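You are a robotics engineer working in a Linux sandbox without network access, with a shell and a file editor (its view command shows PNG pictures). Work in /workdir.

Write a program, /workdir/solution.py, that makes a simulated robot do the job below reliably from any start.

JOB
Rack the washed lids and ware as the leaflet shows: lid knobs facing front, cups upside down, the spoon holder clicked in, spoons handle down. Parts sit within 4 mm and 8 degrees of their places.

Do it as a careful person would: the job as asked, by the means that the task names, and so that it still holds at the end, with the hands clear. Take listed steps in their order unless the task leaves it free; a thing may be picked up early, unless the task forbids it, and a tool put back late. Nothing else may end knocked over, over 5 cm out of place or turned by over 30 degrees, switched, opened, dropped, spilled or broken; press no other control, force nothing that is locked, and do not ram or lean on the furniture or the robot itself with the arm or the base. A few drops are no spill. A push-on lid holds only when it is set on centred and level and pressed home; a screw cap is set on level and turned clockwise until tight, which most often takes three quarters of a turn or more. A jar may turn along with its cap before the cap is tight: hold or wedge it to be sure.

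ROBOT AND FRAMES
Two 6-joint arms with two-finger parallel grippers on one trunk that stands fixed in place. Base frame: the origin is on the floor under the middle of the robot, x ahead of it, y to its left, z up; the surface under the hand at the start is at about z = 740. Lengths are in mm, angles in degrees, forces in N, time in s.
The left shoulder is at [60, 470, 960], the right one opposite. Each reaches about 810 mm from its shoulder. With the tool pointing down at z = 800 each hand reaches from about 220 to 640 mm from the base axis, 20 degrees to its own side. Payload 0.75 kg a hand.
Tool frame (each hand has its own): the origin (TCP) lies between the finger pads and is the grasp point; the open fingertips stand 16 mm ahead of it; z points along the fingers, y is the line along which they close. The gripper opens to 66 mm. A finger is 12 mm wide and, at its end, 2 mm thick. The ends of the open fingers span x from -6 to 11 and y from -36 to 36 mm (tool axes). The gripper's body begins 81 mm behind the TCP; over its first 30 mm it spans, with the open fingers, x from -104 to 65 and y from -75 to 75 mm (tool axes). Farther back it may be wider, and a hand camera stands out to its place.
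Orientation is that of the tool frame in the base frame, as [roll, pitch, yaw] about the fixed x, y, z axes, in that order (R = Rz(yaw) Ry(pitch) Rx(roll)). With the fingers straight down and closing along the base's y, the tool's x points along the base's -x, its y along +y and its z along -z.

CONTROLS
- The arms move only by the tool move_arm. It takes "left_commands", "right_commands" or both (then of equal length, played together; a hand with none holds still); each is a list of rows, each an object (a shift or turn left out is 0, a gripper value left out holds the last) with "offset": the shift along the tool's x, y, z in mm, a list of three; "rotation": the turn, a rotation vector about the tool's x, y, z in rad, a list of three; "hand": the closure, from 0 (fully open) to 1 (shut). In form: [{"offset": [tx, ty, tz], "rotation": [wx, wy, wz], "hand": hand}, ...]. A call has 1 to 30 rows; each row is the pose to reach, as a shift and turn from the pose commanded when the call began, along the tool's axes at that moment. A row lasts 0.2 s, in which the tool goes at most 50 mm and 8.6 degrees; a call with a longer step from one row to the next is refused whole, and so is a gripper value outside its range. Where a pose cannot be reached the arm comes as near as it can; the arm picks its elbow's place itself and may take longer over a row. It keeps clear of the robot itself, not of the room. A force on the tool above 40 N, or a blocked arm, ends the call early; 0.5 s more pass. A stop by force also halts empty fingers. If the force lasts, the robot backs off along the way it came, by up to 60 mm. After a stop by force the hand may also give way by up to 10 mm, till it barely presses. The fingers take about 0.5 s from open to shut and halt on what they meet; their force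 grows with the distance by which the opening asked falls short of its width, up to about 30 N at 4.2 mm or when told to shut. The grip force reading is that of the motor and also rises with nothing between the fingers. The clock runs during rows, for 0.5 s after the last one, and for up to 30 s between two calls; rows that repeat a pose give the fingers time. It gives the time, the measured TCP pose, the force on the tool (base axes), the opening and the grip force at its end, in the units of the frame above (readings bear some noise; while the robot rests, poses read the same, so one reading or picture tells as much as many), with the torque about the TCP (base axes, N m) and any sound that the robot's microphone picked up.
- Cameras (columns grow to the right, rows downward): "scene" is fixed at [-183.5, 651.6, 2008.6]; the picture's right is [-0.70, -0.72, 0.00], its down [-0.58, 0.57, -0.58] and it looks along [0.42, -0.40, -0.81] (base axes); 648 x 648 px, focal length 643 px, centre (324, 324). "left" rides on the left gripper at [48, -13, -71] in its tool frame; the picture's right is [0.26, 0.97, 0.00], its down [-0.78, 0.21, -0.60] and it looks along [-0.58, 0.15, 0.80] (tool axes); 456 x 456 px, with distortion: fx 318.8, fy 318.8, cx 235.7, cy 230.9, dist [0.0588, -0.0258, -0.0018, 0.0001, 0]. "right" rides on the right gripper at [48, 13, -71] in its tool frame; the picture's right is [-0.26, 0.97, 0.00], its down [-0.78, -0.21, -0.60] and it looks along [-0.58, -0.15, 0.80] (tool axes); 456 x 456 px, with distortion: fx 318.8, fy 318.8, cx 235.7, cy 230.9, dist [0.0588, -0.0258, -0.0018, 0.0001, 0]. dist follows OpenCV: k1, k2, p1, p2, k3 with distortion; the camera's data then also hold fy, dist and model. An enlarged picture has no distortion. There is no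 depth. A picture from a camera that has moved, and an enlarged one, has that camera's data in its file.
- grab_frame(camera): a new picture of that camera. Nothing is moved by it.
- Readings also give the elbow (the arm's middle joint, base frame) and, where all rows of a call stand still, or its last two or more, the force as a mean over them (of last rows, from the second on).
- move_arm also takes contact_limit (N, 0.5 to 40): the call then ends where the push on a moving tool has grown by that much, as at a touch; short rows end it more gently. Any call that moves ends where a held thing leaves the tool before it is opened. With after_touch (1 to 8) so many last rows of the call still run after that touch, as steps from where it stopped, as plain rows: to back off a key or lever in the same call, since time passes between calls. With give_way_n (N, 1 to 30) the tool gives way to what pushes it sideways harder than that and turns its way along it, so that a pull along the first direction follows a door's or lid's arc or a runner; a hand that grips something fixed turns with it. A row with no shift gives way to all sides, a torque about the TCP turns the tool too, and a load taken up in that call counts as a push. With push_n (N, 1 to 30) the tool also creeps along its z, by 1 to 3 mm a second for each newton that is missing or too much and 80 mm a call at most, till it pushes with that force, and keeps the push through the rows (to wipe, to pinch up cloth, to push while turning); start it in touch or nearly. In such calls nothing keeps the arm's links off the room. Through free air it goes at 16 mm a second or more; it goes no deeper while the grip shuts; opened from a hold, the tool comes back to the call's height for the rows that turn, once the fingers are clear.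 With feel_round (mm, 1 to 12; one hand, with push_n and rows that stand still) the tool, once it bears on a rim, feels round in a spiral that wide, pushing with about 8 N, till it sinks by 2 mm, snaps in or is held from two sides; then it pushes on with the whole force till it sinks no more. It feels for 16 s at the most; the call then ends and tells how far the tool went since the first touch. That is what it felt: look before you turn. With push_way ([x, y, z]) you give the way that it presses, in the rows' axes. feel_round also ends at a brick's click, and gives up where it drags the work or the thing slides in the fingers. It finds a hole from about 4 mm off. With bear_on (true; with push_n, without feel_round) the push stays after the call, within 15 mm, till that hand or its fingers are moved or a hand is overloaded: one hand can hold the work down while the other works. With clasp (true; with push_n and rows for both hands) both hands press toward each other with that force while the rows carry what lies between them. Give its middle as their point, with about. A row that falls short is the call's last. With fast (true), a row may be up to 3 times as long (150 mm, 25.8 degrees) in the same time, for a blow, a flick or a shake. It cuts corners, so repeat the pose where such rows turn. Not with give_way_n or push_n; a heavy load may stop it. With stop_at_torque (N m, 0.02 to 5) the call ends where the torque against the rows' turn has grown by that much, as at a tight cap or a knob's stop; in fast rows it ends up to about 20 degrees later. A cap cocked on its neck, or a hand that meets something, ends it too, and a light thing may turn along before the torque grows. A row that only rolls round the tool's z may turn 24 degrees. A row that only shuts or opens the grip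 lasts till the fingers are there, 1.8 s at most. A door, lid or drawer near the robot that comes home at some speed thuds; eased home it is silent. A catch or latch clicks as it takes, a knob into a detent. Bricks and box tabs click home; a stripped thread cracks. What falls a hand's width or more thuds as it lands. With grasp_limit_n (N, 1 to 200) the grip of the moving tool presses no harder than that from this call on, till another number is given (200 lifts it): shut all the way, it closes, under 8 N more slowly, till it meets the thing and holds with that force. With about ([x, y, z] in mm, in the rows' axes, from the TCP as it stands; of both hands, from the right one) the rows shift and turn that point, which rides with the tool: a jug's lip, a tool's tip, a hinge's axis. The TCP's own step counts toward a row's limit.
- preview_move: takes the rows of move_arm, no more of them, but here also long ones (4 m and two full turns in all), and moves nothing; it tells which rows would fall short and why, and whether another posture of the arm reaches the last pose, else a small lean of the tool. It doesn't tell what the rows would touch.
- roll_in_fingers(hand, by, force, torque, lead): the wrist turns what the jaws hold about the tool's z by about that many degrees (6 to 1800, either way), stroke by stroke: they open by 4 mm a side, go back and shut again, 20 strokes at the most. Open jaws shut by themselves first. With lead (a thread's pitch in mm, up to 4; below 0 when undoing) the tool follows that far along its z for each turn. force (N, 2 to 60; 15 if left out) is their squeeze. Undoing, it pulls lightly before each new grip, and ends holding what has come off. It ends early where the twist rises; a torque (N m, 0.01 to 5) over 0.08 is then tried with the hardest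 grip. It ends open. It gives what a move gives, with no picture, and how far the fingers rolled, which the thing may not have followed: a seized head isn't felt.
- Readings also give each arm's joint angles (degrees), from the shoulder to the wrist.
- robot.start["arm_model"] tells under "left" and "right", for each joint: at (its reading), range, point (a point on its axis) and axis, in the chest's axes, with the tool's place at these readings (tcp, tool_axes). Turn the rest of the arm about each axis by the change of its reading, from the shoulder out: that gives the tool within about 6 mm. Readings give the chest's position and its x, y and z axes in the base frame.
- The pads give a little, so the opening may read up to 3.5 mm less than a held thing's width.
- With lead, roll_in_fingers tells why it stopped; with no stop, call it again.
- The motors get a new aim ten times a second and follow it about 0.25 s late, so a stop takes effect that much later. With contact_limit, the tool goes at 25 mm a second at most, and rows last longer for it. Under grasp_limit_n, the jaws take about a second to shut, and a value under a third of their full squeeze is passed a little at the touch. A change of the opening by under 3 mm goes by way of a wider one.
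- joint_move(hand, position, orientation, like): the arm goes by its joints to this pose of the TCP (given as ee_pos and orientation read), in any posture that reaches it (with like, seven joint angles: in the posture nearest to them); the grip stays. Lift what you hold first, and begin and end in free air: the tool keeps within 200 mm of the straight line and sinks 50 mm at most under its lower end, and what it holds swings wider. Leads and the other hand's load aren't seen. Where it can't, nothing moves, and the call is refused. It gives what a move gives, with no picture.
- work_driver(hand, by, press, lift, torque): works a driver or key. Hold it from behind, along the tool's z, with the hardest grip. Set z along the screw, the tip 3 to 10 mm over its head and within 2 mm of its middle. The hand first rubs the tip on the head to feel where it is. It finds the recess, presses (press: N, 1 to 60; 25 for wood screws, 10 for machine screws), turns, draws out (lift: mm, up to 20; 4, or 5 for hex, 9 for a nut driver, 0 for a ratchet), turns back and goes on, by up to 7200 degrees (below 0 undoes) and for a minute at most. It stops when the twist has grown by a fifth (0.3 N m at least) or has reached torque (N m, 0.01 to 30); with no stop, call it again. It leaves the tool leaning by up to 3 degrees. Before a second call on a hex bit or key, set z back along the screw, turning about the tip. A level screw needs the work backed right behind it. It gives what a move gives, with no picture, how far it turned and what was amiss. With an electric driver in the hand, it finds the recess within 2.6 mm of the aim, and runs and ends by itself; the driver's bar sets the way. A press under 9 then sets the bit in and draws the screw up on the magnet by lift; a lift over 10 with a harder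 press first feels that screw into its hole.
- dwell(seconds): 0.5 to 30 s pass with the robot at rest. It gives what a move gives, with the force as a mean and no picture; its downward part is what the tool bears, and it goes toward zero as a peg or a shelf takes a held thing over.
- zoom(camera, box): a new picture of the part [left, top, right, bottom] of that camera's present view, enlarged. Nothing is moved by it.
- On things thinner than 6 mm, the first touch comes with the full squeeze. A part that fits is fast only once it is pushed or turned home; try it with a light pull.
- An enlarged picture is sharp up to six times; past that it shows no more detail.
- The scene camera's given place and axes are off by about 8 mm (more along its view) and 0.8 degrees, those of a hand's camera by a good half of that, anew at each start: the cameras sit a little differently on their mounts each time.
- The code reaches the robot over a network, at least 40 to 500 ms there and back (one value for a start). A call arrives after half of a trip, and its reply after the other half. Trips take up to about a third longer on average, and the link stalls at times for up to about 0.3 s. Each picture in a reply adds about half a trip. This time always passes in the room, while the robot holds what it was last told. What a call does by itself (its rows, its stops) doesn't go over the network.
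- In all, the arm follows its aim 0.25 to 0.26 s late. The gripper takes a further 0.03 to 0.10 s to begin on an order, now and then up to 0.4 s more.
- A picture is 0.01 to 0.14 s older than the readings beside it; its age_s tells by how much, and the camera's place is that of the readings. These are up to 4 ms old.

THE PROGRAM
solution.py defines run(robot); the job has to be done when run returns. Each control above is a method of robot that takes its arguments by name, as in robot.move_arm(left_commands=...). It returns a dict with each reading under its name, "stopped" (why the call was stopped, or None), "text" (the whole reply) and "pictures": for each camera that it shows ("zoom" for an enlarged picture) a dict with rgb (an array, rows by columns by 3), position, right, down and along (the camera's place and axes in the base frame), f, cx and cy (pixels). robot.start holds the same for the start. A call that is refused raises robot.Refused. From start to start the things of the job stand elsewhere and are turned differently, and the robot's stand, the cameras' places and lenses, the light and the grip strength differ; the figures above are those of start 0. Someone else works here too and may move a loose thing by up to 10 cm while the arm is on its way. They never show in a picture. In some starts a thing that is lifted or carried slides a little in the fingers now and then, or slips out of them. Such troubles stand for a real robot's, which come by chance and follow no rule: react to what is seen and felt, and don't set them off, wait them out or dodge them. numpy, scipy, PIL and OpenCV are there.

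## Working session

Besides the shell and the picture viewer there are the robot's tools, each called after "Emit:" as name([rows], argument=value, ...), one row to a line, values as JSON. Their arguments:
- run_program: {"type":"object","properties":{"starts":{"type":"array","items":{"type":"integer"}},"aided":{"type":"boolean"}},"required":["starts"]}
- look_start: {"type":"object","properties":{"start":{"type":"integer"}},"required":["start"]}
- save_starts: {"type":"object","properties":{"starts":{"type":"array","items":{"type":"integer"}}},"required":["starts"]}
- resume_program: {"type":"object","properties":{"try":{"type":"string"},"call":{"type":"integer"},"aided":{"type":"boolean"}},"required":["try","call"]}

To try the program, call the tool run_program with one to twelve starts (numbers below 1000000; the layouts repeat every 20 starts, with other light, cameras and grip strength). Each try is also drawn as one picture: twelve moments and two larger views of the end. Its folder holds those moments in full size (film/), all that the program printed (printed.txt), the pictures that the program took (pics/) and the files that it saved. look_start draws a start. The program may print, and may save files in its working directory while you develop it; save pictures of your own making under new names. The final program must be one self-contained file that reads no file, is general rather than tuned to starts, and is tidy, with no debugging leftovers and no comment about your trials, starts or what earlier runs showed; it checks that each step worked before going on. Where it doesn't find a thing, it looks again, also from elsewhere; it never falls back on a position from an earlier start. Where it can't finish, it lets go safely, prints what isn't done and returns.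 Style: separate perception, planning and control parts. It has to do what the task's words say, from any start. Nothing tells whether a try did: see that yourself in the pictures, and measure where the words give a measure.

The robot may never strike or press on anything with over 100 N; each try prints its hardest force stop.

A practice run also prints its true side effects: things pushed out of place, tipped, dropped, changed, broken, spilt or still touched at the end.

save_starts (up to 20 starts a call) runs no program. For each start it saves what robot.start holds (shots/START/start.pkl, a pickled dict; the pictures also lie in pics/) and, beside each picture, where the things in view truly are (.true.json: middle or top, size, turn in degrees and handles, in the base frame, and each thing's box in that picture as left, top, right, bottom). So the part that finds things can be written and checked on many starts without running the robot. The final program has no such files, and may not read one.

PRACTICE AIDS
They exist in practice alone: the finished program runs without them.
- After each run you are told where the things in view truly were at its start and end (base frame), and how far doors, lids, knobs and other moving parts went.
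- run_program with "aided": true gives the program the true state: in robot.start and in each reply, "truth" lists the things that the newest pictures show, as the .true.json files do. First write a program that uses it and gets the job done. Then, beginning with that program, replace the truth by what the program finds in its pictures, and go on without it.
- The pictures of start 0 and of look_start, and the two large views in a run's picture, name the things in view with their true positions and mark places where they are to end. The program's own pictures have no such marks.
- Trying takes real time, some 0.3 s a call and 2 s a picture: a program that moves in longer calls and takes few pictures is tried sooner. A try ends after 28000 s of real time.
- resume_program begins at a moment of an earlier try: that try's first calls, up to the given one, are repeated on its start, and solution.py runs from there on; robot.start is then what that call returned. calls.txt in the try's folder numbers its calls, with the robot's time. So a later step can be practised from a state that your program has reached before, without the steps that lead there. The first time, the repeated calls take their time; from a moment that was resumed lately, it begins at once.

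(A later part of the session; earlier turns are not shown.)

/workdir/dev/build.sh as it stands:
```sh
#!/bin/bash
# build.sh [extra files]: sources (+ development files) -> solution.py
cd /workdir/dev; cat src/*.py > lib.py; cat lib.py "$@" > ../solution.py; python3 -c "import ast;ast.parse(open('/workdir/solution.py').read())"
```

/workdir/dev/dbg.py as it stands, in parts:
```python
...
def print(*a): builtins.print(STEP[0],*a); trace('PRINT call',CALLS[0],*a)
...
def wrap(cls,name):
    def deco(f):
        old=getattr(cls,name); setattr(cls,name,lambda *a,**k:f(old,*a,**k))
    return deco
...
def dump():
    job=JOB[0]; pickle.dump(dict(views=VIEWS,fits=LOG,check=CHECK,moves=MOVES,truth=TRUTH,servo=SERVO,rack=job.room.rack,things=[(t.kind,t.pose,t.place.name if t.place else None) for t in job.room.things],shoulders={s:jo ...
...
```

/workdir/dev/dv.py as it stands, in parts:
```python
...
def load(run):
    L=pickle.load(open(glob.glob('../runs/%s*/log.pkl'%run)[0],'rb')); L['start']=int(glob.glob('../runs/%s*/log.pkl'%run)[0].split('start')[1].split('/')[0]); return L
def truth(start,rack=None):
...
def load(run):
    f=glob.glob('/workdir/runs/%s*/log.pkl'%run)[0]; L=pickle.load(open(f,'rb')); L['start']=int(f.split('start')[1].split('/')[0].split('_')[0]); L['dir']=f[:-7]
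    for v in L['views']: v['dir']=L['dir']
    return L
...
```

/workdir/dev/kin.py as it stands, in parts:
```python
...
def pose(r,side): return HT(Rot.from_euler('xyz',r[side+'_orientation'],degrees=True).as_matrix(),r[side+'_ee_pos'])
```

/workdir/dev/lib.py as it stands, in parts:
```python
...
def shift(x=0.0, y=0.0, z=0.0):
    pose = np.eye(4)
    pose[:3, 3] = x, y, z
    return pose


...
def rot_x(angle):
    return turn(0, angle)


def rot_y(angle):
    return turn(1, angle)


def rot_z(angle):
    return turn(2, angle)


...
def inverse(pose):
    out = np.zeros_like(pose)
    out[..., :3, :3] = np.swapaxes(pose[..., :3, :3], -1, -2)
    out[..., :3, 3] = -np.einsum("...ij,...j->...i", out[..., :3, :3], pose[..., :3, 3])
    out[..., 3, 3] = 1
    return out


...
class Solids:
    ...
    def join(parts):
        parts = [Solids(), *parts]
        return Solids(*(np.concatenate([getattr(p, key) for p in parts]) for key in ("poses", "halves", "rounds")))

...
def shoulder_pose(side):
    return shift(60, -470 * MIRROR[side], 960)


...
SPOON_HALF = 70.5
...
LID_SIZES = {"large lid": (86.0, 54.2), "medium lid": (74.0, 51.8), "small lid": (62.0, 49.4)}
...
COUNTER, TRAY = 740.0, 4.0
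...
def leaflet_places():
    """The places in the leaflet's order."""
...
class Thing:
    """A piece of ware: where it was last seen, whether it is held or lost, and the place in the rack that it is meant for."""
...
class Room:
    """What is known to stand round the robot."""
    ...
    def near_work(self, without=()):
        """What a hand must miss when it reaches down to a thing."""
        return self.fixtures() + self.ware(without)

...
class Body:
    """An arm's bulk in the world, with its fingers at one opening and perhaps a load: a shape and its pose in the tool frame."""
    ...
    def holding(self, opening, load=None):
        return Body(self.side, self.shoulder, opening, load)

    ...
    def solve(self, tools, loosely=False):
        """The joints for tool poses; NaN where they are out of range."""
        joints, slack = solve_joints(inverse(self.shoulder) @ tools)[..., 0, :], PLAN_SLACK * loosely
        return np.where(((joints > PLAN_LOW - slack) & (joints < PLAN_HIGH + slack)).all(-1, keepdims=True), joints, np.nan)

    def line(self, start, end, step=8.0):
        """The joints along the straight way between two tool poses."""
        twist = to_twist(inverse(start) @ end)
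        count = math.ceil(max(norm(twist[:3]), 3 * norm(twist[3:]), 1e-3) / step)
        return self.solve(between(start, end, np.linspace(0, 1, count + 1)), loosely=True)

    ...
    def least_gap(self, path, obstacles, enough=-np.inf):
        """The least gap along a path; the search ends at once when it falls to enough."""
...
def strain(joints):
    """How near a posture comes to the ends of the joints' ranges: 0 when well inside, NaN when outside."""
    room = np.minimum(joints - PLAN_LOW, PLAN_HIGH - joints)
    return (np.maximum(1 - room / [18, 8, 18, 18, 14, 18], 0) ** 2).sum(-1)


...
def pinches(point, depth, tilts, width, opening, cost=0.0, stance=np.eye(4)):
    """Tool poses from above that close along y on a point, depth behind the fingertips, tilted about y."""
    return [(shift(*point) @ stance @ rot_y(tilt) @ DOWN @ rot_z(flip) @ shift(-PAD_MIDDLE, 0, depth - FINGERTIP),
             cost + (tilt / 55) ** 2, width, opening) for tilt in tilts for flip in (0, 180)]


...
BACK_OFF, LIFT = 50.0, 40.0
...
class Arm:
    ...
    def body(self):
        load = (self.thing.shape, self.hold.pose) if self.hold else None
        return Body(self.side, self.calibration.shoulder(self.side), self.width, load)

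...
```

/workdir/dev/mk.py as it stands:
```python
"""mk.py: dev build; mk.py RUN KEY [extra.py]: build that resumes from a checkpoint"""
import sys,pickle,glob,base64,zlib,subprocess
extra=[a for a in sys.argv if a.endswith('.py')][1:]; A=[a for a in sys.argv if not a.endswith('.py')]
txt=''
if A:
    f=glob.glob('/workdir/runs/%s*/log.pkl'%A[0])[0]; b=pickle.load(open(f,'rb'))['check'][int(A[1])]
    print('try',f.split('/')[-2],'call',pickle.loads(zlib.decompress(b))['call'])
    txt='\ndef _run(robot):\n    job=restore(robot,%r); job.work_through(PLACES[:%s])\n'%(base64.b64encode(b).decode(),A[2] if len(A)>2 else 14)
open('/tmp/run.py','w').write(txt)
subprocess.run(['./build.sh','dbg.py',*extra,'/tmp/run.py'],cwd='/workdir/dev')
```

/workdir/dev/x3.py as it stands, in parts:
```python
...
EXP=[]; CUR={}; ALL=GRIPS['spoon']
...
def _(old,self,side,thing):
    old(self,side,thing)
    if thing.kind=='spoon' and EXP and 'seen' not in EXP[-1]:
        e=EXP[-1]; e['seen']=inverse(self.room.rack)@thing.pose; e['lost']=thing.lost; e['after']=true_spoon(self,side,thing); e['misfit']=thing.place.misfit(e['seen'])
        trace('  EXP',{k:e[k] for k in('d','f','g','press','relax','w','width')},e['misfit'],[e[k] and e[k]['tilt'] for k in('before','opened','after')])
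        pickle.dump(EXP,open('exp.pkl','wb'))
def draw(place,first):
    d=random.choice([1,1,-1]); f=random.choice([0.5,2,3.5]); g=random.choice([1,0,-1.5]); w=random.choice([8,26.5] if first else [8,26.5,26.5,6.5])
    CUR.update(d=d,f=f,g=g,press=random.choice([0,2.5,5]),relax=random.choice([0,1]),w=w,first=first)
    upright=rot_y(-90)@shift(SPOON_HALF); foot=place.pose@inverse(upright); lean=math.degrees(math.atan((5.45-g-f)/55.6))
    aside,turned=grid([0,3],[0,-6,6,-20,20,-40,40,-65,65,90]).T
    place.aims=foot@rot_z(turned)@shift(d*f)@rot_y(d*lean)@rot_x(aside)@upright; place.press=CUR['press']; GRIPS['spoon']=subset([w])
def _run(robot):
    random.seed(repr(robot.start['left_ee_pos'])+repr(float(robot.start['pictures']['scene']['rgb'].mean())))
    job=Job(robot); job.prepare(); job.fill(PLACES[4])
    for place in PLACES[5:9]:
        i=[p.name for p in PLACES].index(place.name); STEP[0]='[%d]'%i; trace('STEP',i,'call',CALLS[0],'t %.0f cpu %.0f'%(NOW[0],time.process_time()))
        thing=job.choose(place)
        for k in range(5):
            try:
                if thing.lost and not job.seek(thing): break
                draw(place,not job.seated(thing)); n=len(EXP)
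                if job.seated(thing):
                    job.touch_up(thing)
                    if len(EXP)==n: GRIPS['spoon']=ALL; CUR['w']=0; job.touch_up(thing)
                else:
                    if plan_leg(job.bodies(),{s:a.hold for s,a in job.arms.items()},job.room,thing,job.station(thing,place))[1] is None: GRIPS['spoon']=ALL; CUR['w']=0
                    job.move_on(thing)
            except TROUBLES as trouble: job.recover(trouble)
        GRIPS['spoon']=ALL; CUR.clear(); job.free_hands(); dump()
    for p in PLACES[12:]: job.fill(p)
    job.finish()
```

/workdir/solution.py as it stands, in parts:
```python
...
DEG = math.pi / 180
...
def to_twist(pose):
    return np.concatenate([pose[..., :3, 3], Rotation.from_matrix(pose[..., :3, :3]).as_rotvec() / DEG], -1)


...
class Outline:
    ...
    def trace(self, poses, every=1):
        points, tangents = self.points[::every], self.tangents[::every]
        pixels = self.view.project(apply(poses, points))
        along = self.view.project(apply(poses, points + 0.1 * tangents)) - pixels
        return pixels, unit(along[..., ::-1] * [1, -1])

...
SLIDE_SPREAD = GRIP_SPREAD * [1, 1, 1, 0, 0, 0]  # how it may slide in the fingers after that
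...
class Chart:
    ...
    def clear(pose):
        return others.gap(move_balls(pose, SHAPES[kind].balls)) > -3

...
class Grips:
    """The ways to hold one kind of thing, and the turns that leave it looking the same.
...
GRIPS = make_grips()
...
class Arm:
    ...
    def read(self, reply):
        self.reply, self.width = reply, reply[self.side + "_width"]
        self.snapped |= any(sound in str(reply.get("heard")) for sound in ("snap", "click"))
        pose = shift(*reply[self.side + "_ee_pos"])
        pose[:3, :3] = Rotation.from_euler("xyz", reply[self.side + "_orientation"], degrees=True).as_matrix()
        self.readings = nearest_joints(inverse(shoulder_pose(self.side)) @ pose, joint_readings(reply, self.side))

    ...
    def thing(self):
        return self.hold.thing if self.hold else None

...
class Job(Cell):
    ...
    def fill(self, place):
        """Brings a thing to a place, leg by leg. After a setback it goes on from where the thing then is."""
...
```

```bash
cd /workdir/dev; cat > t5.py <<'E'
from dv import *
import collections
L=load('029_start100'); R0=L['rack']
rel=[(k,inverse(R0)@p) for k,p,pl in L['things'] if k in LID_SIZES or k in('plate','holder')]
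PL=leaflet_places(); place=PL[5]
res=collections.defaultdict(list)
for n in range(int(sys.argv[1]),20,2):
    _,R=truth(n); room=Room(); room.rack=room.site=R; room.things=[Thing(k,R@p) for k,p in rel]
    obs=room.near_work(); body=Body('right',shift(z=-COUNTER)@shoulder_pose('right'),37)
    foot=R@place.pose@shift(-SPOON_HALF)@rot_y(90)
    askew=foot@shift(-5)@rot_y(11.5)@rot_y(-90)@shift(SPOON_HALF); goal=R@place.aims[0]
    for roll in (0,-8,-14,8):
      for yaw in (0,-15,15,-30,30):
        best={}
        for tilt in (10,20,30,38,45,60):
          for g,_,w,o in pinches([51,0,-1],5.5,[tilt],26.5,37,1.0,rot_z(yaw)@rot_x(roll)):
            def gap(pose,rise):
                tool=pose@g
                if np.isnan([strain(body.solve(e)) for e in (tool,tool@shift(z=-BACK_OFF),shift(z=rise)@tool)]).any(): return -99
                return min(body.holding(o).least_gap(body.line(tool,tool@shift(z=-BACK_OFF),25),obs),body.holding(w).least_gap(body.line(tool,shift(z=rise)@tool,25)[1:],obs))
            a=gap(goal,70); b=min(gap(goal,7),gap(askew,7)) 
            best['first']=max(best.get('first',(-99,0)),(a,tilt)); best['touch']=max(best.get('touch',(-99,0)),(b,tilt))
        res[roll,yaw].append((n,best['first'],best['touch']))
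pickle.dump(dict(res),open('/tmp/t5_%s.pkl'%sys.argv[1],'wb'))
E
(python3 t5.py 0 & python3 t5.py 1; wait); python3 - <<'E'
import pickle,numpy as np
A,B=[pickle.load(open('/tmp/t5_%d.pkl'%i,'rb')) for i in (0,1)]
for k in A:
    R=sorted(A[k]+B[k]); print(k,'first',' '.join('%3d'%max(r[1][0],-9) for r in R),'t',[r[1][1] for r in R][:4]); print('        touch',' '.join('%3d'%max(r[2][0],-9) for r in R),'t',[r[2][1] for r in R][:4])
E
```

```text
(0, 0) first   0   0  -9  12   4   0   4  -9   0  -9   0   4   0  12  24  24  12  -1  24  12 t [10, 30, 60, 45]
        touch  -9  -8  -9   4   0  -8   0  -9  -8  -9  -9   0   0  12  12  24   4  -9  24  12 t [60, 20, 60, 38]
(0, -15) first  25  27  -9  27  27  27  27  15  25  -9  25  27  27  28  28  28  28  25  28  28 t [38, 45, 60, 45]
        touch  15  25  -9  27  25  25  27  -9  15  -9  15  25  25  28  28  28  27  14  28  28 t [30, 38, 60, 45]
(0, 15) first  -9  -6  -9  -6  -6  -6  -6  -9  -6  -9  -6  -6  -6  -6  -6   8  -6  -9   8  -6 t [60, 10, 60, 10]
        touch  -9  -9  -9  -9  -9  -9  -9  -9  -9  -9  -9  -9  -9  -9  -9   8  -9  -9   8  -9 t [60, 10, 60, 30]
(0, -30) first  30  30  30  30  30  30  30  30  30  30  30  30  30  30  30  30  30  30  30  30 t [38, 60, 38, 60]
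        touch  30  30  -9  30  30  30  30  29  30  -9  30  30  30  30  30  30  30  30  30  30 t [38, 38, 60, 60]
(0, 30) first  -9  -9  -9  -9  -9  -9  -9  -9  -9  -9  -9  -9  -9  -9  -9  -8  -9  -9  -8  -9 t [60, 10, 60, 10]
        touch  -9  -9  -9  -9  -9  -9  -9  -9  -9  -9  -9  -9  -9  -9  -9  -9  -9  -9  -9  -9 t [60, 10, 60, 10]
(-8, 0) first  -9  -9  -9  -2  -9  -9  -9  -9  -9  -9  -9  -9  -9   8   8  21  -2  -9  21   8 t [60, 10, 60, 38]
        touch  -9  -9  -9  -9  -9  -9  -9  -9  -9  -9  -9  -9  -9   8   8  21  -9  -9  21   8 t [60, 60, 60, 30]
(-8, -15) first  -9  21  -9  25  21  20  25  -9   8  -9  -6  25  21  28  28  28  25  -9  28  28 t [60, 38, 60, 45]
        touch  -9  -6  -9  21   8  -6  21  -9  -9  -9  -9   8  -6  25  28  28  25  -9  28  25 t [60, 20, 60, 38]
(-8, 15) first  -9  -9  -9  -9  -9  -9  -9  -9  -9  -9  -9  -9  -9  -9  -9  13  -9  -9  13  -9 t [60, 60, 60, 10]
        touch  -9  -9  -9  -9  -9  -9  -9  -9  -9  -9  -9  -9  -9  -9  -9  11  -9  -9  11  -9 t [60, 60, 60, 10]
(-8, -30) first  30  30  -9  30  30  30  30  24  30  -9  30  30  30  30  30  30  30  30  30  30 t [45, 45, 60, 45]
        touch  24  30  -9  30  30  29  30  -9  24  -9  29  30  30  30  30  30  30  24  30  30 t [30, 45, 60, 45]
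(-8, 30) first  -9  -9  -9  -9  -9  -9  -9  -9  -9  -9  -9  -9  -9  -9  -9  -4  -9  -9  -5  -9 t [60, 60, 60, 10]
        touch  -9  -9  -9  -9  -9  -9  -9  -9  -9  -9  -9  -9  -9  -9  -9  -9  -9  -9  -9  -9 t [60, 60, 60, 10]
(-14, 0) first  -9  -9  -9  -9  -9  -9  -9  -9  -9  -9  -9  -9  -9  10  10  20  -9  -9  20  10 t [60, 60, 60, 30]
        touch  -9  -9  -9  -9  -9  -9  -9  -9  -9  -9  -9  -9  -9   0  10  20  -9  -9  20   0 t [60, 60, 60, 10]
(-14, -15) first  -9  -8  -9  23   7  -8   7  -9  -9  -9  -9  19  -9  27  27  27  23  -9  27  27 t [60, 20, 60, 45]
        touch  -9  -9  -9   7  -9  -9  -9  -9  -9  -9  -9  -8  -9  23  27  27  19  -9  27  23 t [60, 60, 60, 30]
(-14, 15) first  -9  -9  -9  -9  -9  -9  -9  -9  -9  -9  -9  -9  -9  -9  -9  11  -9  -9  11  -9 t [60, 60, 60, 10]
        touch  -9  -9  -9  -9  -9  -9  -9  -9  -9  -9  -9  -9  -9  -9  -9  -9  -9  -9  -7  -9 t [60, 60, 60, 60]
(-14, -30) first  -9  30  -9  31  30  30  31  -9  17  -9  28  30  30  31  31  31  31  -9  31  31 t [60, 45, 60, 60]
        touch  -9  17  -9  30  28  17  30  -9  -9  -9  -9  28  28  31  31  31  30  -9  31  31 t [60, 30, 60, 45]
(-14, 30) first  -9  -9  -9  -9  -9  -9  -9  -9  -9  -9  -9  -9  -9  -9  -9  -9  -9  -9  -9  -9 t [60, 60, 60, 60]
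        touch  -9  -9  -9  -9  -9  -9  -9  -9  -9  -9  -9  -9  -9  -9  -9  -9  -9  -9  -9  -9 t [60, 60, 60, 60]
(8, 0) first  12  16  11  20  20  16  20  12  12  -9  12  20  16  26  26  26  20  12  26  26 t [30, 38, 20, 45]
        touch  12  12  -9  16  15  12  16   5  12  -9  12  16  15  20  26  26  20   5  26  20 t [30, 30, 60, 38]
(8, -15) first  28  28  24  28  28  28  28  28  28  24  28  28  28  28  28  28  28  28  28  28 t [45, 45, 30, 45]
        touch  27  28  16  28  28  28  28  24  27  -9  27  28  28  28  28  28  28  27  28  28 t [38, 45, 20, 45]
(8, 15) first   3   3  -9   3   3   3   3   3   3  -9   3   3   3   3   3  11   3   3  11   3 t [10, 30, 60, 30]
        touch   0   0  -9   0   0   0   0   0   0  -9   0   0   0   3   3  11   3   0  11   3 t [10, 20, 60, 20]
(8, -30) first  30  30  30  30  30  30  30  30  30  30  30  30  30  30  30  30  30  30  30  30 t [60, 60, 45, 60]
        touch  30  30  30  30  30  30  30  30  30  30  30  30  30  30  30  30  30  30  30  30 t [45, 45, 38, 60]
(8, 30) first   2   2  -9   2   2   2   2   2   2  -9   2   2   2   2   2   2   2   2   2   2 t [10, 10, 60, 10]
        touch  -9  -9  -9  -9  -9  -9  -9  -9  -9  -9  -9  -9  -9  -9  -9  -9  -9  -9  -9  -9 t [10, 20, 60, 20]
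```

```bash
cd /workdir/dev
python3 - <<'E'
s=open('x3.py').read()
a=s.index('def draw('); b=s.index('def _run(')
s=s[:a]+'''def draw(place,first):
    yaw,roll=random.choice([(-12,0),(-24,0),(-12,0),(-24,0),(0,8),(-12,8)])
    CUR.update(d=1,f=2.5,g=0,press=5,relax=0,w=(yaw,roll),first=first)
    w=2*math.hypot(13.3*math.cos(yaw*DEG),20.5*math.sin(yaw*DEG))
    GRIPS['spoon']=Grips(pinches([51,0,-1],5.5,(30,38,45,60),w,w+10.5,1.0,rot_z(yaw)@rot_x(roll)),ALL.spins)
@wrap(Job,'pick')
def _(old,self,side,thing,start,end):
    old(self,side,thing,start,end); CUR['grip0']=inverse(self.arms[side].hold.pose)
@wrap(Job,'approach')
def _(old,self,side,thing,start,end):
    tool,grip=old(self,side,thing,start,end); CUR['planned']=inverse(thing.pose)@tool; return tool,grip
'''+s[b:]
s=s.replace('for k in range(5):','for k in range(3):').replace("    for p in PLACES[12:]: job.fill(p)\n","").replace("job.fill(PLACES[4])","job.fill(PLACES[4]); CUR.clear()")
s=s.replace("trace('  EXP',{k:e[k] for k in('d','f','g','press','relax','w','width')},","trace('  EXP',{k:e[k] for k in('first','w','width')},'turned in hand',to_twist(inverse(e['planned'])@e['grip'])*0+to_twist(e['planned']@inverse(e['grip'])),")
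open('x4.py','w').write(s)
E
python3 mk.py x4.py; python3 -c "
import ast;ast.parse(open('/workdir/solution.py').read())"
```

```text
(no output)
```

Emit:
run_program(starts=[142,145,149,157], aided=true)

```text
start 142: the program ran to its end; ended at 1485 s after 899 calls; force stops 2, the hardest at 41 N; side effects: none; picture: runs/031_start142/film.png
truly, at the start (base frame, mm): draining rack middle [521.0, 45.0, 786.0], turned -92.0 degrees; side plate middle [649.0, -282.0, 752.0], turned -90.0 degrees; large pot lid middle [671.0, 377.0, 771.0], turned -91.0 degrees; medium pot lid middle [483.0, 371.0, 770.0], turned -91.0 degrees; small pot lid middle [476.0, 539.0, 769.0], turned -91.0 degrees; tea tumbler middle [720.0, 514.0, 786.0], turned -91.0 degrees; tea tumbler middle [651.0, 561.0, 786.0], turned -91.0 degrees; tea tumbler middle [580.0, 507.0, 786.0], turned -91.0 degrees; chutney bowl middle [456.0, -442.0, 761.0], turned 72.0 degrees; chutney bowl middle [327.0, -239.0, 757.0], turned 151.0 degrees; dessert spoon middle [413.0, -270.0, 754.0], turned -90.0 degrees; dessert spoon middle [456.0, -270.0, 754.0], turned -90.0 degrees; dessert spoon middle [499.0, -270.0, 754.0], turned -90.0 degrees; dessert spoon middle [542.0, -270.0, 754.0], turned -90.0 degrees; spoon holder middle [653.0, -448.0, 777.0], turned 0.0 degrees; orange tray middle [563.0, -349.0, 747.0], turned -90.0 degrees
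truly, at the end (base frame, mm): draining rack middle [520.0, 45.0, 786.0], turned -92.0 degrees; side plate middle [650.0, -282.0, 752.0], turned -90.0 degrees; large pot lid middle [671.0, 377.0, 771.0], turned -91.0 degrees; medium pot lid middle [483.0, 371.0, 770.0], turned -91.0 degrees; small pot lid middle [476.0, 539.0, 769.0], turned -91.0 degrees; tea tumbler middle [720.0, 514.0, 786.0], turned -91.0 degrees; tea tumbler middle [651.0, 561.0, 786.0], turned -91.0 degrees; tea tumbler middle [580.0, 507.0, 786.0], turned -91.0 degrees; chutney bowl middle [457.0, -442.0, 761.0], turned 72.0 degrees; chutney bowl middle [327.0, -239.0, 757.0], turned 151.0 degrees; dessert spoon middle [377.0, -350.0, 750.0], turned -128.0 degrees; dessert spoon middle [540.0, -53.0, 756.0], turned -4.0 degrees; dessert spoon middle [668.0, -76.0, 828.0], turned -3.0 degrees; dessert spoon middle [661.0, -116.0, 832.0], turned -13.0 degrees; spoon holder middle [644.0, -57.0, 791.0], turned 88.0 degrees; blue glass cloth middle [430.0, 728.0, 760.0], its own corners [[472.0, 666.0, 753.0], [400.0, 703.0, 741.0], [393.0, 769.0, 741.0], [487.0, 740.0, 757.0]], 21% lying open
[4] Trouble: there is no way to bring the holder to its place.
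[4] Trouble: there is no way to bring the holder to its place.
[4] Trouble: there is no way to bring the holder to its place.
[4] Trouble: there is no way to bring the holder to its place.
[4] Trouble: there is no way to bring the holder to its place.
[4] Trouble: there is no way to bring the holder to its place.
[5] Trouble: the spoon has slipped out of the right hand.
[5] Trouble: the right arm was stopped: stopped in row 1 (right hand): the force on the tool passed its limit at 40 N (the readings are from after the stop); the commanded pose is now the measured one.
[5] Trouble: the right arm was stopped: stopped in row 1 (right hand): the force on the tool passed its limit at 41 N (the readings are from after the stop); the commanded pose is now the measured one.
[6] Trouble: there is no way to bring the spoon to its place.
[6] Trouble: there is no way to bring the spoon to its place.
[7] Trouble: there is no way to bring the spoon to its place.
[7] Trouble: there is no way to bring the spoon to its place.
[8] Trouble: the spoon does not go down into its place.
[8] Trouble: the spoon has slipped out of the right hand.
[8] calls 899 t 1484 cpu 373 real 2262

start 145: the program ran to its end; ended at 1197 s after 620 calls; force stops 0; side effects: none; picture: runs/031_start145/film.png
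truly, at the start (base frame, mm): draining rack middle [512.0, -3.0, 786.0], turned -89.0 degrees; side plate middle [636.0, -319.0, 752.0], turned -90.0 degrees; large pot lid middle [623.0, 326.0, 771.0], turned -92.0 degrees; medium pot lid middle [435.0, 324.0, 770.0], turned -92.0 degrees; small pot lid middle [432.0, 492.0, 769.0], turned -92.0 degrees; tea tumbler middle [802.0, 376.0, 782.0], turned -80.0 degrees; tea tumbler middle [655.0, 513.0, 786.0], turned 167.0 degrees; tea tumbler middle [577.0, 593.0, 782.0], turned 177.0 degrees; chutney bowl middle [412.0, -431.0, 761.0], turned -148.0 degrees; chutney bowl middle [406.0, -610.0, 757.0], turned -97.0 degrees; dessert spoon middle [400.0, -306.0, 754.0], turned -90.0 degrees; dessert spoon middle [443.0, -306.0, 754.0], turned -90.0 degrees; dessert spoon middle [486.0, -306.0, 754.0], turned -90.0 degrees; dessert spoon middle [529.0, -306.0, 754.0], turned -90.0 degrees; spoon holder middle [640.0, -485.0, 777.0], turned 0.0 degrees; blue glass cloth middle [431.0, 677.0, 760.0], its own corners [[472.0, 615.0, 753.0], [401.0, 653.0, 741.0], [393.0, 718.0, 741.0], [487.0, 690.0, 757.0]], 21% lying open
truly, at the end (base frame, mm): draining rack middle [512.0, -3.0, 786.0], turned -89.0 degrees; side plate middle [636.0, -319.0, 752.0], turned -90.0 degrees; large pot lid middle [623.0, 326.0, 771.0], turned -92.0 degrees; medium pot lid middle [435.0, 324.0, 770.0], turned -92.0 degrees; small pot lid middle [432.0, 492.0, 769.0], turned -92.0 degrees; tea tumbler middle [802.0, 376.0, 782.0], turned -80.0 degrees; tea tumbler middle [655.0, 513.0, 786.0], turned 167.0 degrees; tea tumbler middle [577.0, 593.0, 782.0], turned 177.0 degrees; chutney bowl middle [412.0, -431.0, 761.0], turned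 -148.0 degrees; chutney bowl middle [406.0, -610.0, 757.0], turned -97.0 degrees; dessert spoon middle [627.0, -48.0, 833.0], turned -128.0 degrees; dessert spoon middle [623.0, -83.0, 832.0], turned -170.0 degrees; dessert spoon middle [603.0, -94.0, 799.0], turned -49.0 degrees; dessert spoon middle [639.0, -151.0, 832.0], turned -9.0 degrees; spoon holder middle [631.0, -99.0, 787.0], turned 91.0 degrees
[6] Trouble: the fingers closed to 0 mm, which is not the spoon.
[7] Trouble: the spoon is not where it was.
[8] Trouble: the spoon is not where it was.
[8] calls 620 t 1197 cpu 362 real 1775

start 149: the program ran to its end; ended at 1165 s after 648 calls; force stops 0; side effects: none; picture: runs/031_start149/film.png
truly, at the start (base frame, mm): draining rack middle [520.0, 52.0, 786.0], turned -91.0 degrees; side plate middle [617.0, -298.0, 752.0], turned -88.0 degrees; large pot lid middle [619.0, 381.0, 771.0], turned -91.0 degrees; medium pot lid middle [431.0, 376.0, 770.0], turned -91.0 degrees; small pot lid middle [425.0, 544.0, 769.0], turned -91.0 degrees; tea tumbler middle [808.0, 485.0, 782.0], turned 37.0 degrees; tea tumbler middle [648.0, 579.0, 786.0], turned -3.0 degrees; tea tumbler middle [529.0, 511.0, 786.0], turned -91.0 degrees; chutney bowl middle [396.0, -446.0, 761.0], turned 158.0 degrees; chutney bowl middle [483.0, -439.0, 761.0], turned -89.0 degrees; dessert spoon middle [381.0, -294.0, 754.0], turned -88.0 degrees; dessert spoon middle [424.0, -293.0, 754.0], turned -88.0 degrees; dessert spoon middle [467.0, -291.0, 754.0], turned -88.0 degrees; dessert spoon middle [510.0, -289.0, 754.0], turned -88.0 degrees; spoon holder middle [628.0, -464.0, 777.0], turned 2.0 degrees; red tray middle [533.0, 451.0, 745.0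], turned -91.0 degrees
truly, at the end (base frame, mm): draining rack middle [520.0, 52.0, 786.0], turned -91.0 degrees; side plate middle [617.0, -298.0, 752.0], turned -88.0 degrees; large pot lid middle [619.0, 381.0, 771.0], turned -91.0 degrees; medium pot lid middle [431.0, 376.0, 770.0], turned -91.0 degrees; small pot lid middle [425.0, 544.0, 769.0], turned -91.0 degrees; tea tumbler middle [808.0, 485.0, 782.0], turned 37.0 degrees; tea tumbler middle [648.0, 579.0, 786.0], turned -3.0 degrees; tea tumbler middle [529.0, 511.0, 786.0], turned -91.0 degrees; chutney bowl middle [396.0, -446.0, 761.0], turned 158.0 degrees; chutney bowl middle [483.0, -439.0, 761.0], turned -89.0 degrees; dessert spoon middle [688.0, 21.0, 742.0], turned -89.0 degrees; dessert spoon middle [645.0, -30.0, 832.0], turned -22.0 degrees; dessert spoon middle [644.0, -65.0, 832.0], turned -5.0 degrees; dessert spoon middle [642.0, -102.0, 832.0], turned -31.0 degrees; spoon holder middle [635.0, -48.0, 787.0], turned 89.0 degrees
[8] calls 648 t 1164 cpu 284 real 1677

start 157: the program ran to its end; ended at 1181 s after 656 calls; force stops 0; side effects: none; picture: runs/031_start157/film.png
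truly, at the start (base frame, mm): draining rack middle [474.0, 57.0, 786.0], turned -91.0 degrees; side plate middle [586.0, -269.0, 752.0], turned -90.0 degrees; large pot lid middle [588.0, 367.0, 771.0], turned -90.0 degrees; medium pot lid middle [400.0, 357.0, 770.0], turned -90.0 degrees; small pot lid middle [390.0, 525.0, 769.0], turned -90.0 degrees; tea tumbler middle [771.0, 344.0, 782.0], turned 13.0 degrees; tea tumbler middle [630.0, 521.0, 786.0], turned -13.0 degrees; tea tumbler middle [495.0, 495.0, 786.0], turned -90.0 degrees; chutney bowl middle [391.0, -431.0, 761.0], turned -8.0 degrees; chutney bowl middle [565.0, -559.0, 757.0], turned -29.0 degrees; dessert spoon middle [350.0, -256.0, 754.0], turned -90.0 degrees; dessert spoon middle [393.0, -256.0, 754.0], turned -90.0 degrees; dessert spoon middle [436.0, -256.0, 754.0], turned -90.0 degrees; dessert spoon middle [479.0, -256.0, 754.0], turned -90.0 degrees; spoon holder middle [590.0, -435.0, 777.0], turned 0.0 degrees; orange tray middle [500.0, -335.0, 747.0], turned -90.0 degrees
truly, at the end (base frame, mm): draining rack middle [475.0, 57.0, 786.0], turned -91.0 degrees; side plate middle [586.0, -269.0, 752.0], turned -90.0 degrees; large pot lid middle [588.0, 367.0, 771.0], turned -90.0 degrees; medium pot lid middle [400.0, 357.0, 770.0], turned -90.0 degrees; small pot lid middle [390.0, 525.0, 769.0], turned -90.0 degrees; tea tumbler middle [771.0, 344.0, 782.0], turned 13.0 degrees; tea tumbler middle [630.0, 521.0, 786.0], turned -13.0 degrees; tea tumbler middle [495.0, 495.0, 786.0], turned -90.0 degrees; chutney bowl middle [391.0, -431.0, 761.0], turned -8.0 degrees; chutney bowl middle [565.0, -559.0, 757.0], turned -29.0 degrees; dessert spoon middle [598.0, 8.0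, 832.0], turned -46.0 degrees; dessert spoon middle [579.0, -12.0, 820.0], turned -49.0 degrees; dessert spoon middle [598.0, -60.0, 832.0], turned -7.0 degrees; dessert spoon middle [592.0, -101.0, 832.0], turned -78.0 degrees; spoon holder middle [590.0, -43.0, 787.0], turned 89.0 degrees
[6] Trouble: there is no way to bring the spoon to its place.
[6] Trouble: there is no way to bring the spoon to its place.
[8] Trouble: the spoon is not where it was.
[8] Trouble: the spoon is not where it was.
[8] calls 656 t 1181 cpu 228 real 1640
```

```bash
cd /workdir/runs; grep -h "EXP" 031_start*/trace.txt | sed 's/turned in hand//' | cut -c1-200; sed -n '/STEP 4/,/STEP 5/p' 031_start142/trace.txt | cut -c1-200 | head -50
```

```text
  EXP {'first': True, 'w': (-24, 0), 'width': 25.3}  [ 5.6 12.2 28.  -6.8 34.5 -9.9] [ 1.  -0.5 -4.2  3.2 -0.1] [78, None, None]
  EXP {'first': True, 'w': (-24, 0), 'width': 25.3}  [ -4.4  11.8   2.3  -4.6   1.3 -10.9] [ 5.  -0.6  2.6  2.7 -0. ] [87, None, None]
  EXP {'first': True, 'w': (-24, 0), 'width': 28.2}  [ 0.2  0.1  0.4  2.6 -0.4  0.6] [-4.1  0.1 -0.  10.8  2.9] [84, 78, 78]
  EXP {'first': False, 'w': (-24, 0), 'width': 27.2}  [ 0.5  3.  -0.   0.8 -0.7 -3.2] [-0.7  3.5  0.1  6.6  2.2] [86, 84, 84]
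  EXP {'first': False, 'w': (-12, 0), 'width': 25.2}  [ 0.5  0.5 -0.2 -0.7 -0.4 -0.5] [ 1.7  1.8 -0.1  4.8  2.3] [86, 86, 86]
  EXP {'first': True, 'w': (0, 8), 'width': 24.7}  [-0.7 -0.4 -2.3  1.5 -1.   0.2] [-2.   0.2  0.1  8.3 -4.6] [86, 81, 81]
  EXP {'first': False, 'w': 0, 'width': 6.6}  [-0.  -0.1  1.1 -0.1  0.4 -0.3] [ 2.9 -0.   0.1  3.   0.5] [86, 86, 86]
  EXP {'first': True, 'w': (-24, 0), 'width': 25.3}  [-0.5  2.4 -5.9 -2.8 -5.9 -1.9] [ 3.1 -0.1 -3.   4.2 -6.1] [72, None, None]
  EXP {'first': True, 'w': (0, 8), 'width': 24.7}  [-0.  -0.6 -0.2 -0.5  0.2  0.4] [ 4.8  0.4 -0.3  1.6 -2. ] [87, 88, 88]
  EXP {'first': False, 'w': (-12, 8), 'width': 25.0}  [-0.  0.  0.  0.  0.  0.] [17.5  4.8 -1.7  3.   4.7] [86, 87, 87]
  EXP {'first': True, 'w': (-24, 0), 'width': 25.1}  [ 0.8 -0.4  0.6  1.7 -1.8 -0.9] [ 1.8  0.2 -7.1  3.4  5.8] [89, None, None]
  EXP {'first': True, 'w': (-24, 0), 'width': 25.1}  [ 3.9  8.4  0.6  1.9 -1.6 -9.6] [-0.6  3.7  0.8  7.7  5.1] [86, 85, 85]
  EXP {'first': False, 'w': (0, 8), 'width': 24.7}  [ 0.8 -0.3  1.  -0.  -0.1  0. ] [ 2.3  1.5  2.1  3.  -0.8] [87, 87, 87]
  EXP {'first': False, 'w': (-24, 0), 'width': 26.6}  [ 1.4  2.9  1.1  0.8  1.3 -3.4] [-0.3  3.2  0.6  6.4  4.3] [85, 84, 84]
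  EXP {'first': True, 'w': (-12, 0), 'width': 25.5}  [ 0.6 -0.1 -1.3  1.6 -0.4 -0. ] [1.7 4.2 0.1 7.2 1.6] [86, 83, 83]
  EXP {'first': False, 'w': 0, 'width': 6.8}  [-0.  -0.3  0.6 -0.4 -0.4  0.4] [-0.8  0.9  0.8  5.4  0.7] [85, 85, 85]
  EXP {'first': False, 'w': 0, 'width': 6.8}  [-0.5 -0.2 -0.3  0.1 -1.9  0.5] [0.7 1.  0.3 5.1 1. ] [85, 84, 84]
  EXP {'first': True, 'w': (-12, 0), 'width': 25.1}  [ 0.1  0.6 -1.3  2.5 -0.9 -0.2] [ 0.8  3.2  0.5  5.9 -2. ] [86, 86, 86]
  EXP {'first': False, 'w': (-12, 0), 'width': 25.1}  [ 1.1  0.3  0.7  0.5 -0.1 -0.4] [ 6.1  1.7  0.1  1.4 -1.7] [87, 87, 87]
  EXP {'first': False, 'w': 0, 'width': 7.2}  [ 0.5 -0.1  1.2  1.6  0.4  0.7] [ 2.6  1.2  0.1  3.1 -0.8] [87, 87, 87]
  EXP {'first': True, 'w': (-12, 0), 'width': 25.1}  [-1.2  0.9  0.4  0.6 -0.8 -0.5] [ 0.5 -2.8  1.1  4.4  2.7] [86, 86, 86]
  EXP {'first': False, 'w': (-24, 0), 'width': 27.7}  [ 0.7  1.  -2.8 -0.  -0.5 -1.6] [-0.   3.5  0.3  6.8  1.9] [85, 86, 84]
  EXP {'first': False, 'w': (-24, 0), 'width': 27.7}  [ 2.   2.  -0.8  0.5  0.4 -3.1] [0.7 3.9 0.2 6.  2.8] [85, 85, 85]
  EXP {'first': True, 'w': (-24, 0), 'width': 25.1}  [-0.9  1.4 -1.6 -3.5 -2.1 -1.4] [ 2.7 -0.5 -4.   4.  -6. ] [72, 4, 1]
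  EXP {'first': True, 'w': (-12, 0), 'width': 25.1}  [-1.1  1.   1.  -0.1 -0.1 -0.7] [ 3.3 -0.8  0.1  2.8  1.7] [87, 87, 87]
  EXP {'first': False, 'w': (0, 8), 'width': 24.7}  [ 0.5  0.1 -1.9 -0.1 -1.7 -0.1] [-0.   1.7 -0.1  6.   2.6] [86, 85, 84]
  EXP {'first': False, 'w': (-24, 0), 'width': 27.0}  [ 0.6  2.   0.3  0.8 -0.6 -1.6] [-1.5  1.6  1.3  6.4  0.4] [84, 84, 84]
  EXP {'first': True, 'w': (-12, 0), 'width': 25.1}  [-1.7  0.6 -0.2  1.  -1.1  0.1] [ 3.6  1.  -0.1  4.4 -0.3] [85, 83, 92]
STEP 4 holder call 75 t 257 cpu 45
  fit#34 c78 fit_unmoved holder [31, 30] sup 0.90 {0: 90, 1: 89} seen 2.0 tw [-0.4  0.2  0.4  0.1  0.1 -0.1]
  fit#35 c81 fit_unmoved holder [32, 31, 30] sup 0.91 {0: 91, 1: 91, 2: 91} seen 2.6 tw [-0.1 -0.1  0.1 -0.   0.  -0.1]
  settle [-2.3  1.1  4.5] -> [-0.4 -0.3 -0.2] 3 calls
  shut c87 right: width 22.4 force 24.8 az -25 el 60 [   8.   34.   98.  -37.   27. -117.]
  fit#36 c90 check_grip holder [33, 34] sup 0.91 {0: 96, 1: 86} seen 1.2 tw [ 1.2 -0.1 -0.7  0.1 -0.5  0. ]
  fit#37 c91 find_pushed_rack rack [35] sup 0.85 {0: 84} seen 1.0 tw [ 0.1 -0.1  0.  -0.  -0.   0. ]
 > carry right to seat [634.9 -65.5  14. ] c91
  fit#38 c99 check_grip holder [36, 37, 38] sup 0.93 {0: 98, 1: 97, 2: 83} seen 2.3 tw [-0.2 -0.1  1.1 -0.6 -1.9  0.6]
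  settle [-2.  -3.6 -6.7] -> [-0.4 -0.1 -0.6] 2 calls
  down c104 20:(0.2 -0.2 -0.9|3) 16:(-0.2 -0.2 -1.1|3) 11:(0.4 -0.9 0.7|4)
  fit#39 c106 check_grip holder [39, 40] sup 0.86 {0: 98, 1: 78} seen 1.4 tw [ 0.4  0.1 -0.6 -0.   0.  -0. ]
  settle [ 0.3 -1.   1.2] -> [-0.6 -0.3 -0.7] 4 calls
  down c112 7:(1.6 -0.9 2.3|2) 3:(4.1 -0.0 5.3|5)
 > let_go right c114
  fit#40 c120 _ holder [41, 42, 43] sup 0.28 {0: 42, 1: 24, 2: 21} seen 2.4 tw [-1.2  1.4  0.9  3.4  0.6 -0.1]
  fit#41 c120 _ holder [41, 42, 43] sup 0.74 {0: 87, 1: 80, 2: 59} seen 2.4 tw [-0.1  4.8  2.6 41.4  0.1 -0.1]
  in fill move_on
PRINT call 120 Trouble: there is no way to bring the holder to its place.
 > withdraw left c122
 > withdraw right c122
 > seek c124
  fit#42 c132 seek holder [44, 45, 46, 47] sup 0.75 {0: 82, 1: 57, 2: 78, 3: 78} seen 4.0 tw [-0.6  0.6 -0.5  1.9  0.   0.2]
  in fill move_on
PRINT call 132 Trouble: there is no way to bring the holder to its place.
 > withdraw left c134
 > withdraw right c134
 > seek c135
  fit#43 c142 seek holder [48, 49, 50, 51] sup 0.75 {0: 82, 1: 56, 2: 80, 3: 78} seen 4.0 tw [ 0.9  0.7  0.1  0.2 -0.   0. ]
  in fill move_on
PRINT call 142 Trouble: there is no way to bring the holder to its place.
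 > withdraw left c144
 > withdraw right c144
 > seek c145
  fit#44 c152 seek holder [52, 53, 54, 55] sup 0.73 {0: 80, 1: 59, 2: 79, 3: 72} seen 4.0 tw [-0.1 -1.  -0.  -0.  -0.1  0.1]
  in fill move_on
PRINT call 152 Trouble: there is no way to bring the holder to its place.
 > withdraw left c154
 > withdraw right c154
 > seek c155
  fit#45 c162 seek holder [56, 57, 58, 59] sup 0.73 {0: 82, 1: 56, 2: 81, 3: 72} seen 4.0 tw [-0.   0.4 -0.  -0.3  0.1 -0.2]
  in fill move_on
PRINT call 162 Trouble: there is no way to bring the holder to its place.
 > withdraw left c164
 > withdraw right c164
 > seek c165
  fit#46 c172 seek holder [60, 61, 62, 63] sup 0.74 {0: 83, 1: 57, 2: 80, 3: 74} seen 4.0 tw [-0.2  0.4  0.   0.6 -0.   0.1]
  in fill move_on
PRINT call 172 Trouble: there is no way to bring the holder to its place.
 > withdraw left c174
```

```bash
cd /workdir/runs; sed -n '/STEP 5/,/STEP 6/p' 031_start149/trace.txt | cut -c1-190 | head -32; echo; sed -n '/STEP 6/,/STEP 7/p' 031_start145/trace.txt | cut -c1-190 | head -60; cat ../dev/sf.py
```

```text
STEP 5 call 156 t 408 cpu 52
  fit#43 c160 fit_unmoved spoon [47, 46] sup 0.97 {0: 94, 1: 98} seen 2.0 tw [-0.1 -0.3 -0.1 -0.  -0.  -0.2]
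  fit#44 c164 fit_unmoved spoon [48, 47, 46] sup 0.95 {0: 89, 1: 94, 2: 98} seen 2.6 tw [ 0.1  0.2  0.3 -0.   0.   0. ]
  settle [ 0.7 -1.8  3.9] -> [ 0.9  0.1 -0.1] 1 calls
  shut c168 right: width 25.1 force 32.9 az 68 el 60 [   6.   22.  136.   76.   27. -133.]
  fit#45 c170 check_grip spoon [49] sup 0.81 {0: 80} seen 0.2 tw [-0.6  0.1  0.5 -0.3  1.4  0.5]
  fit#46 c171 find_pushed_rack rack [50] sup 0.85 {0: 84} seen 1.0 tw [-0.1 -0.1  0.   0.   0.  -0. ]
 > carry right to tube 1 [638.    5.5  91.2] c171
  fit#47 c176 check_grip spoon [51, 52] sup 0.83 {0: 69, 1: 86} seen 1.0 tw [ 0.4  0.5 -3.1  2.8 -0.4 -0.8]
  settle [ -2.6  -1.8 -10.2] -> [-0.5 -0.4  0.5] 2 calls
  down c186 62:(-0.8 0.3 -1.8|-4) 54:(-0.6 0.6 -1.0|-4) 46:(0.1 -0.1 -2.0|1) 39:(1.0 0.3 1.3|5) 31:(0.6 -0.4 -2.5|3) 23:(-1.9 0.5 -3.1|2) 15:(-0.6 1.0 2.2|3) 7:(-0.2 2.6 0.0|4)
  fit#48 c188 check_grip spoon [53, 54] sup 0.79 {0: 71, 1: 83} seen 0.6 tw [ 0.1  0.3  0.1  0.   0.  -0. ]
  settle [ 0.3  2.5 -0.4] -> [ 0.6 -0.7  0.5] 9 calls
  down c199 4:(-3.3 1.9 -6.5|2) 0:(-0.2 0.6 -1.8|4)
  fit#49 c217 _ spoon [59, 60, 61] sup 0.37 {0: 41, 1: 40, 2: 30} seen 2.0 tw [  1.7   2.6  -3.9   0.3 -22.7   5.3]
  fit#50 c217 _ spoon [59, 60, 61] sup 0.69 {0: 73, 1: 84, 2: 47} seen 2.6 tw [  3.9  -5.2 -12.1  -4.8 -32.8  10. ]
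  EXP {'first': True, 'w': (-24, 0), 'width': 25.1} turned in hand [ 0.8 -0.4  0.6  1.7 -1.8 -0.9] [ 1.8  0.2 -7.1  3.4  5.8] [89, None, None]
 > seek c220
  fit#51 c230 seek spoon [65, 66, 67, 68] sup 0.51 {0: 88, 1: 33, 2: 15, 3: 60} seen 3.0 tw [  3.4  -0.5  -0.6  -8.8 -31.3  13.7]
  fit#52 c230 find_things spoon [65, 66, 67, 68] sup 0.66 {1: 53, 3: 90} seen 1.5 tw [ 0.3  0.7 -0.3  0.   0.  -0.1]
  fit#53 c230 find_things spoon [65, 66, 67, 68] sup 0.67 {1: 49, 3: 91} seen 1.6 tw [-0.7  0.3 -0.2  0.  -0.  -0.1]
  fit#54 c230 find_things spoon [65, 66, 67, 68] sup 0.63 {0: 17, 1: 62, 2: 0, 3: 93} seen 2.0 tw [ 0.9 -0.6 -0.3 -0.   0.  -0.3]
  fit#55 c230 find_things spoon [65, 66, 67, 68] sup 0.66 {0: 37, 1: 73, 2: 16, 3: 95} seen 2.1 tw [-0.1  0.2 -1.2 -0.   0.1  0.6]
  fit#56 c230 find_things spoon [65, 66, 67, 68] sup 0.65 {0: 66, 1: 75, 2: 53, 3: 52} seen 1.9 tw [-1.2  4.  -2.   0.  -0.  -0.1]
  fit#57 c230 seek spoon [65, 66, 67, 68] sup 0.57 {0: 39, 1: 39, 2: 80, 3: 96} seen 2.9 tw [-8.4 -3.7 -5.2  8.1  6.2 -4.5]
  fit#58 c230 seek spoon [65, 66, 67, 68] sup 0.73 {0: 61, 1: 77, 2: 70, 3: 100} seen 3.0 tw [ 1.4  0.4 -5.5 14.9  3.6  6.2]
  fit#59 c230 seek spoon [65, 66, 67, 68] sup 0.77 {0: 71, 1: 77, 2: 74, 3: 100} seen 3.1 tw [ -1.5  -2.1   2.3  32.1  -2.  -10. ]
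  fit#60 c230 seek spoon [65, 66, 67, 68] sup 0.69 {0: 72, 1: 67, 2: 72, 3: 59} seen 2.7 tw [  4.9   7.4   0.7 -18.3  -2.    9.2]
  fit#61 c230 seek spoon [65, 66, 67, 68] sup 0.51 {0: 52, 1: 81, 2: 40, 3: 25} seen 3.0 tw [ 3.3 -1.1 -0.1 -9.5 -1.3 -1.9]
  fit#62 c239 seek spoon [65, 66, 67, 68, 69, 70, 71, 72] sup 0.53 {0: 84, 1: 24, 2: 13, 3: 61, 4: 86, 5: 44, 6: 67, 7: 33} seen 5.8 tw [ -0.4   2.5  -2.5  -5.9 -31.9   3.4]
  fit#63 c239 find_things spoon [65, 66, 67, 68, 69, 70, 71, 72] sup 0.66 {1: 53, 3: 90} seen 1.5 tw [ 0.3  0.7 -0.3  0.   0.  -0.1]
  fit#64 c239 find_things spoon [65, 66, 67, 68, 69, 70, 71, 72] sup 0.64 {1: 51, 3: 91, 7: 30} seen 1.9 tw [ 0.   1.6 -0.8  0.  -0.  -0.3]

STEP 6 call 284 t 538 cpu 61
  fit#65 c289 fit_unmoved spoon [83, 82] sup 0.91 {0: 86, 1: 95} seen 2.0 tw [-0.  -0.1 -0.2  0.1 -0.  -0.2]
  fit#66 c293 fit_unmoved spoon [84, 83, 82] sup 0.91 {0: 88, 1: 86, 2: 95} seen 2.6 tw [-0.  -0.1 -0.2  0.1 -0.  -0. ]
  settle [ 0.2 -1.6  5.5] -> [-0.6 -0.6 -0.2] 4 calls
  shut c300 right: width 24.7 force 32.6 az 76 el 59 [  1.  29. 119.  57.  37.  41.]
  fit#67 c303 check_grip spoon [85, 86] sup 0.97 {0: 92, 1: 100} seen 1.2 tw [ 0.2 -0.2 -0.3  0.8 -0.6  0.5]
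  fit#68 c304 find_pushed_rack rack [87] sup 0.83 {0: 83} seen 1.0 tw [ 0.1  0.1 -0.  -0.  -0.   0. ]
 > carry right to tube 2 [634.2 -76.2  91.2] c304
  fit#69 c309 check_grip spoon [88, 89] sup 0.90 {0: 95, 1: 87} seen 1.3 tw [ 0.7 -0.1  0.9 -1.9 -0.4 -1.5]
  settle [ 1.  -0.9 -1.8] -> [-0.4  0.7 -0.2] 2 calls
  down c319 62:(0.1 0.2 0.0|4) 54:(-0.2 -0.2 0.2|4) 46:(-0.2 -0.2 -0.8|4) 38:(-0.2 -0.2 -0.9|4) 31:(-0.3 -0.5 -0.4|5) 23:(-0.2 0.2 0.0|4) 15:(-1.0 1.2 -0.8|4) 7:(-0.1 1.0 0.0|5)
  fit#70 c321 check_grip spoon [90, 91] sup 0.86 {0: 92, 1: 78} seen 0.9 tw [-0.9 -0.2  0.9 -0.   0.   0. ]
  settle [1.6 0.9 0.2] -> [0.3 0.3 0.5] 3 calls
  down c326 4:(1.0 0.5 2.2|4) 0:(-0.4 -0.0 2.0|4)
  fit#71 c335 _ spoon [94, 95, 96] sup 0.93 {0: 96, 1: 87, 2: 95} seen 1.6 tw [-1.1  2.1 -2.1 -4.9  5.2  2. ]
  EXP {'first': True, 'w': (0, 8), 'width': 24.7} turned in hand [-0.7 -0.4 -2.3  1.5 -1.   0.2] [-2.   0.2  0.1  8.3 -4.6] [86, 81, 81]
  fit#72 c338 find_pushed_rack rack [98] sup 0.87 {0: 86} seen 0.6 tw [ 0.1  0.1 -0.   0.  -0.   0. ]
  fit#73 c341 sight spoon [99, 94, 95, 96] sup 0.93 {0: 97, 1: 94, 2: 83, 3: 95} seen 2.1 tw [ 0.   0.1 -0.3 -0.5 -0.   0.1]
  settle [-4.5 -0.8  1.4] -> [ 0.4 -0.1  0.9] 4 calls
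  shut c348 right: width 6.6 force 33.4 az -4 el 18 [ 47.  60.  57. -92.  47. 112.]
  fit#74 c353 check_grip spoon [100, 101, 102] sup 0.90 {0: 100, 1: 81, 2: 95} seen 1.0 tw [ 0.2 -0.2 -0.9  0.   0.4  0.3]
  settle [-4.6 -0.9 -1.6] -> [ 0.3 -0.6 -0.5] 2 calls
  down c357 4:(0.7 0.5 1.6|7) 0:(0.5 0.2 0.9|7)
  fit#75 c370 _ spoon [105, 106, 107] sup 0.87 {0: 90, 1: 85, 2: 85} seen 1.7 tw [-0.7  0.5  0.2  0.5 -0.   0.4]
  EXP {'first': False, 'w': 0, 'width': 6.6} turned in hand [-0.  -0.1  1.1 -0.1  0.4 -0.3] [ 2.9 -0.   0.1  3.   0.5] [86, 86, 86]
  fit#76 c373 find_pushed_rack rack [109] sup 0.88 {0: 87} seen 0.7 tw [ 0.1  0.1 -0.  -0.   0.   0. ]
  fit#77 c377 sight spoon [110, 105, 106, 107] sup 0.79 {0: 60, 1: 90, 2: 76, 3: 92} seen 2.3 tw [-0.1  0.   0.  -0.6 -0.2  0. ]
  settle [-2.8 -1.8  5.1] -> [0.  0.3 0.6] 1 calls
  shut c381 right: width 0.0 force 25.8 az 38 el 54 [  34.   54.   41.    3.   49. -142.]
  in _run touch_up pick
PRINT call 382 Trouble: the fingers closed to 0 mm, which is not the spoon.
 > withdraw left c384
 > withdraw right c384
STEP 7 call 389 t 686 cpu 69
"""sf.py RUN fit ids...: shows logged fits; env RAW=1 without overlay, SZ size, NC columns"""
from dv import *
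import os
L=load(sys.argv[1]); ims=[]
for i in map(int,sys.argv[2:]):
    f=L['fits'][i]; sh=SHAPES.get(f['kind'],RACK)
    for v in f['views']:
        ims.append(show(mkview(L['views'][v]),[(sh,f['pose'])],size=int(os.environ.get('SZ',440)),crop=float(os.environ.get('CROP',1.3)),label='f%d v%d %s'%(i,v,L['views'][v]['name']),others=Solids(*f['others']),raw=os.environ.get('RAW')))
tile(ims,int(os.environ.get('NC',4)))
```

```bash
cd /workdir/dev; CROP=1.8 SZ=460 python3 sf.py 031_start149 45 47 48 49; cp /tmp/a.png /tmp/b.png; CROP=1.6 SZ=460 python3 sf.py 031_start142 38 39 41
```

```text
(no output)
```

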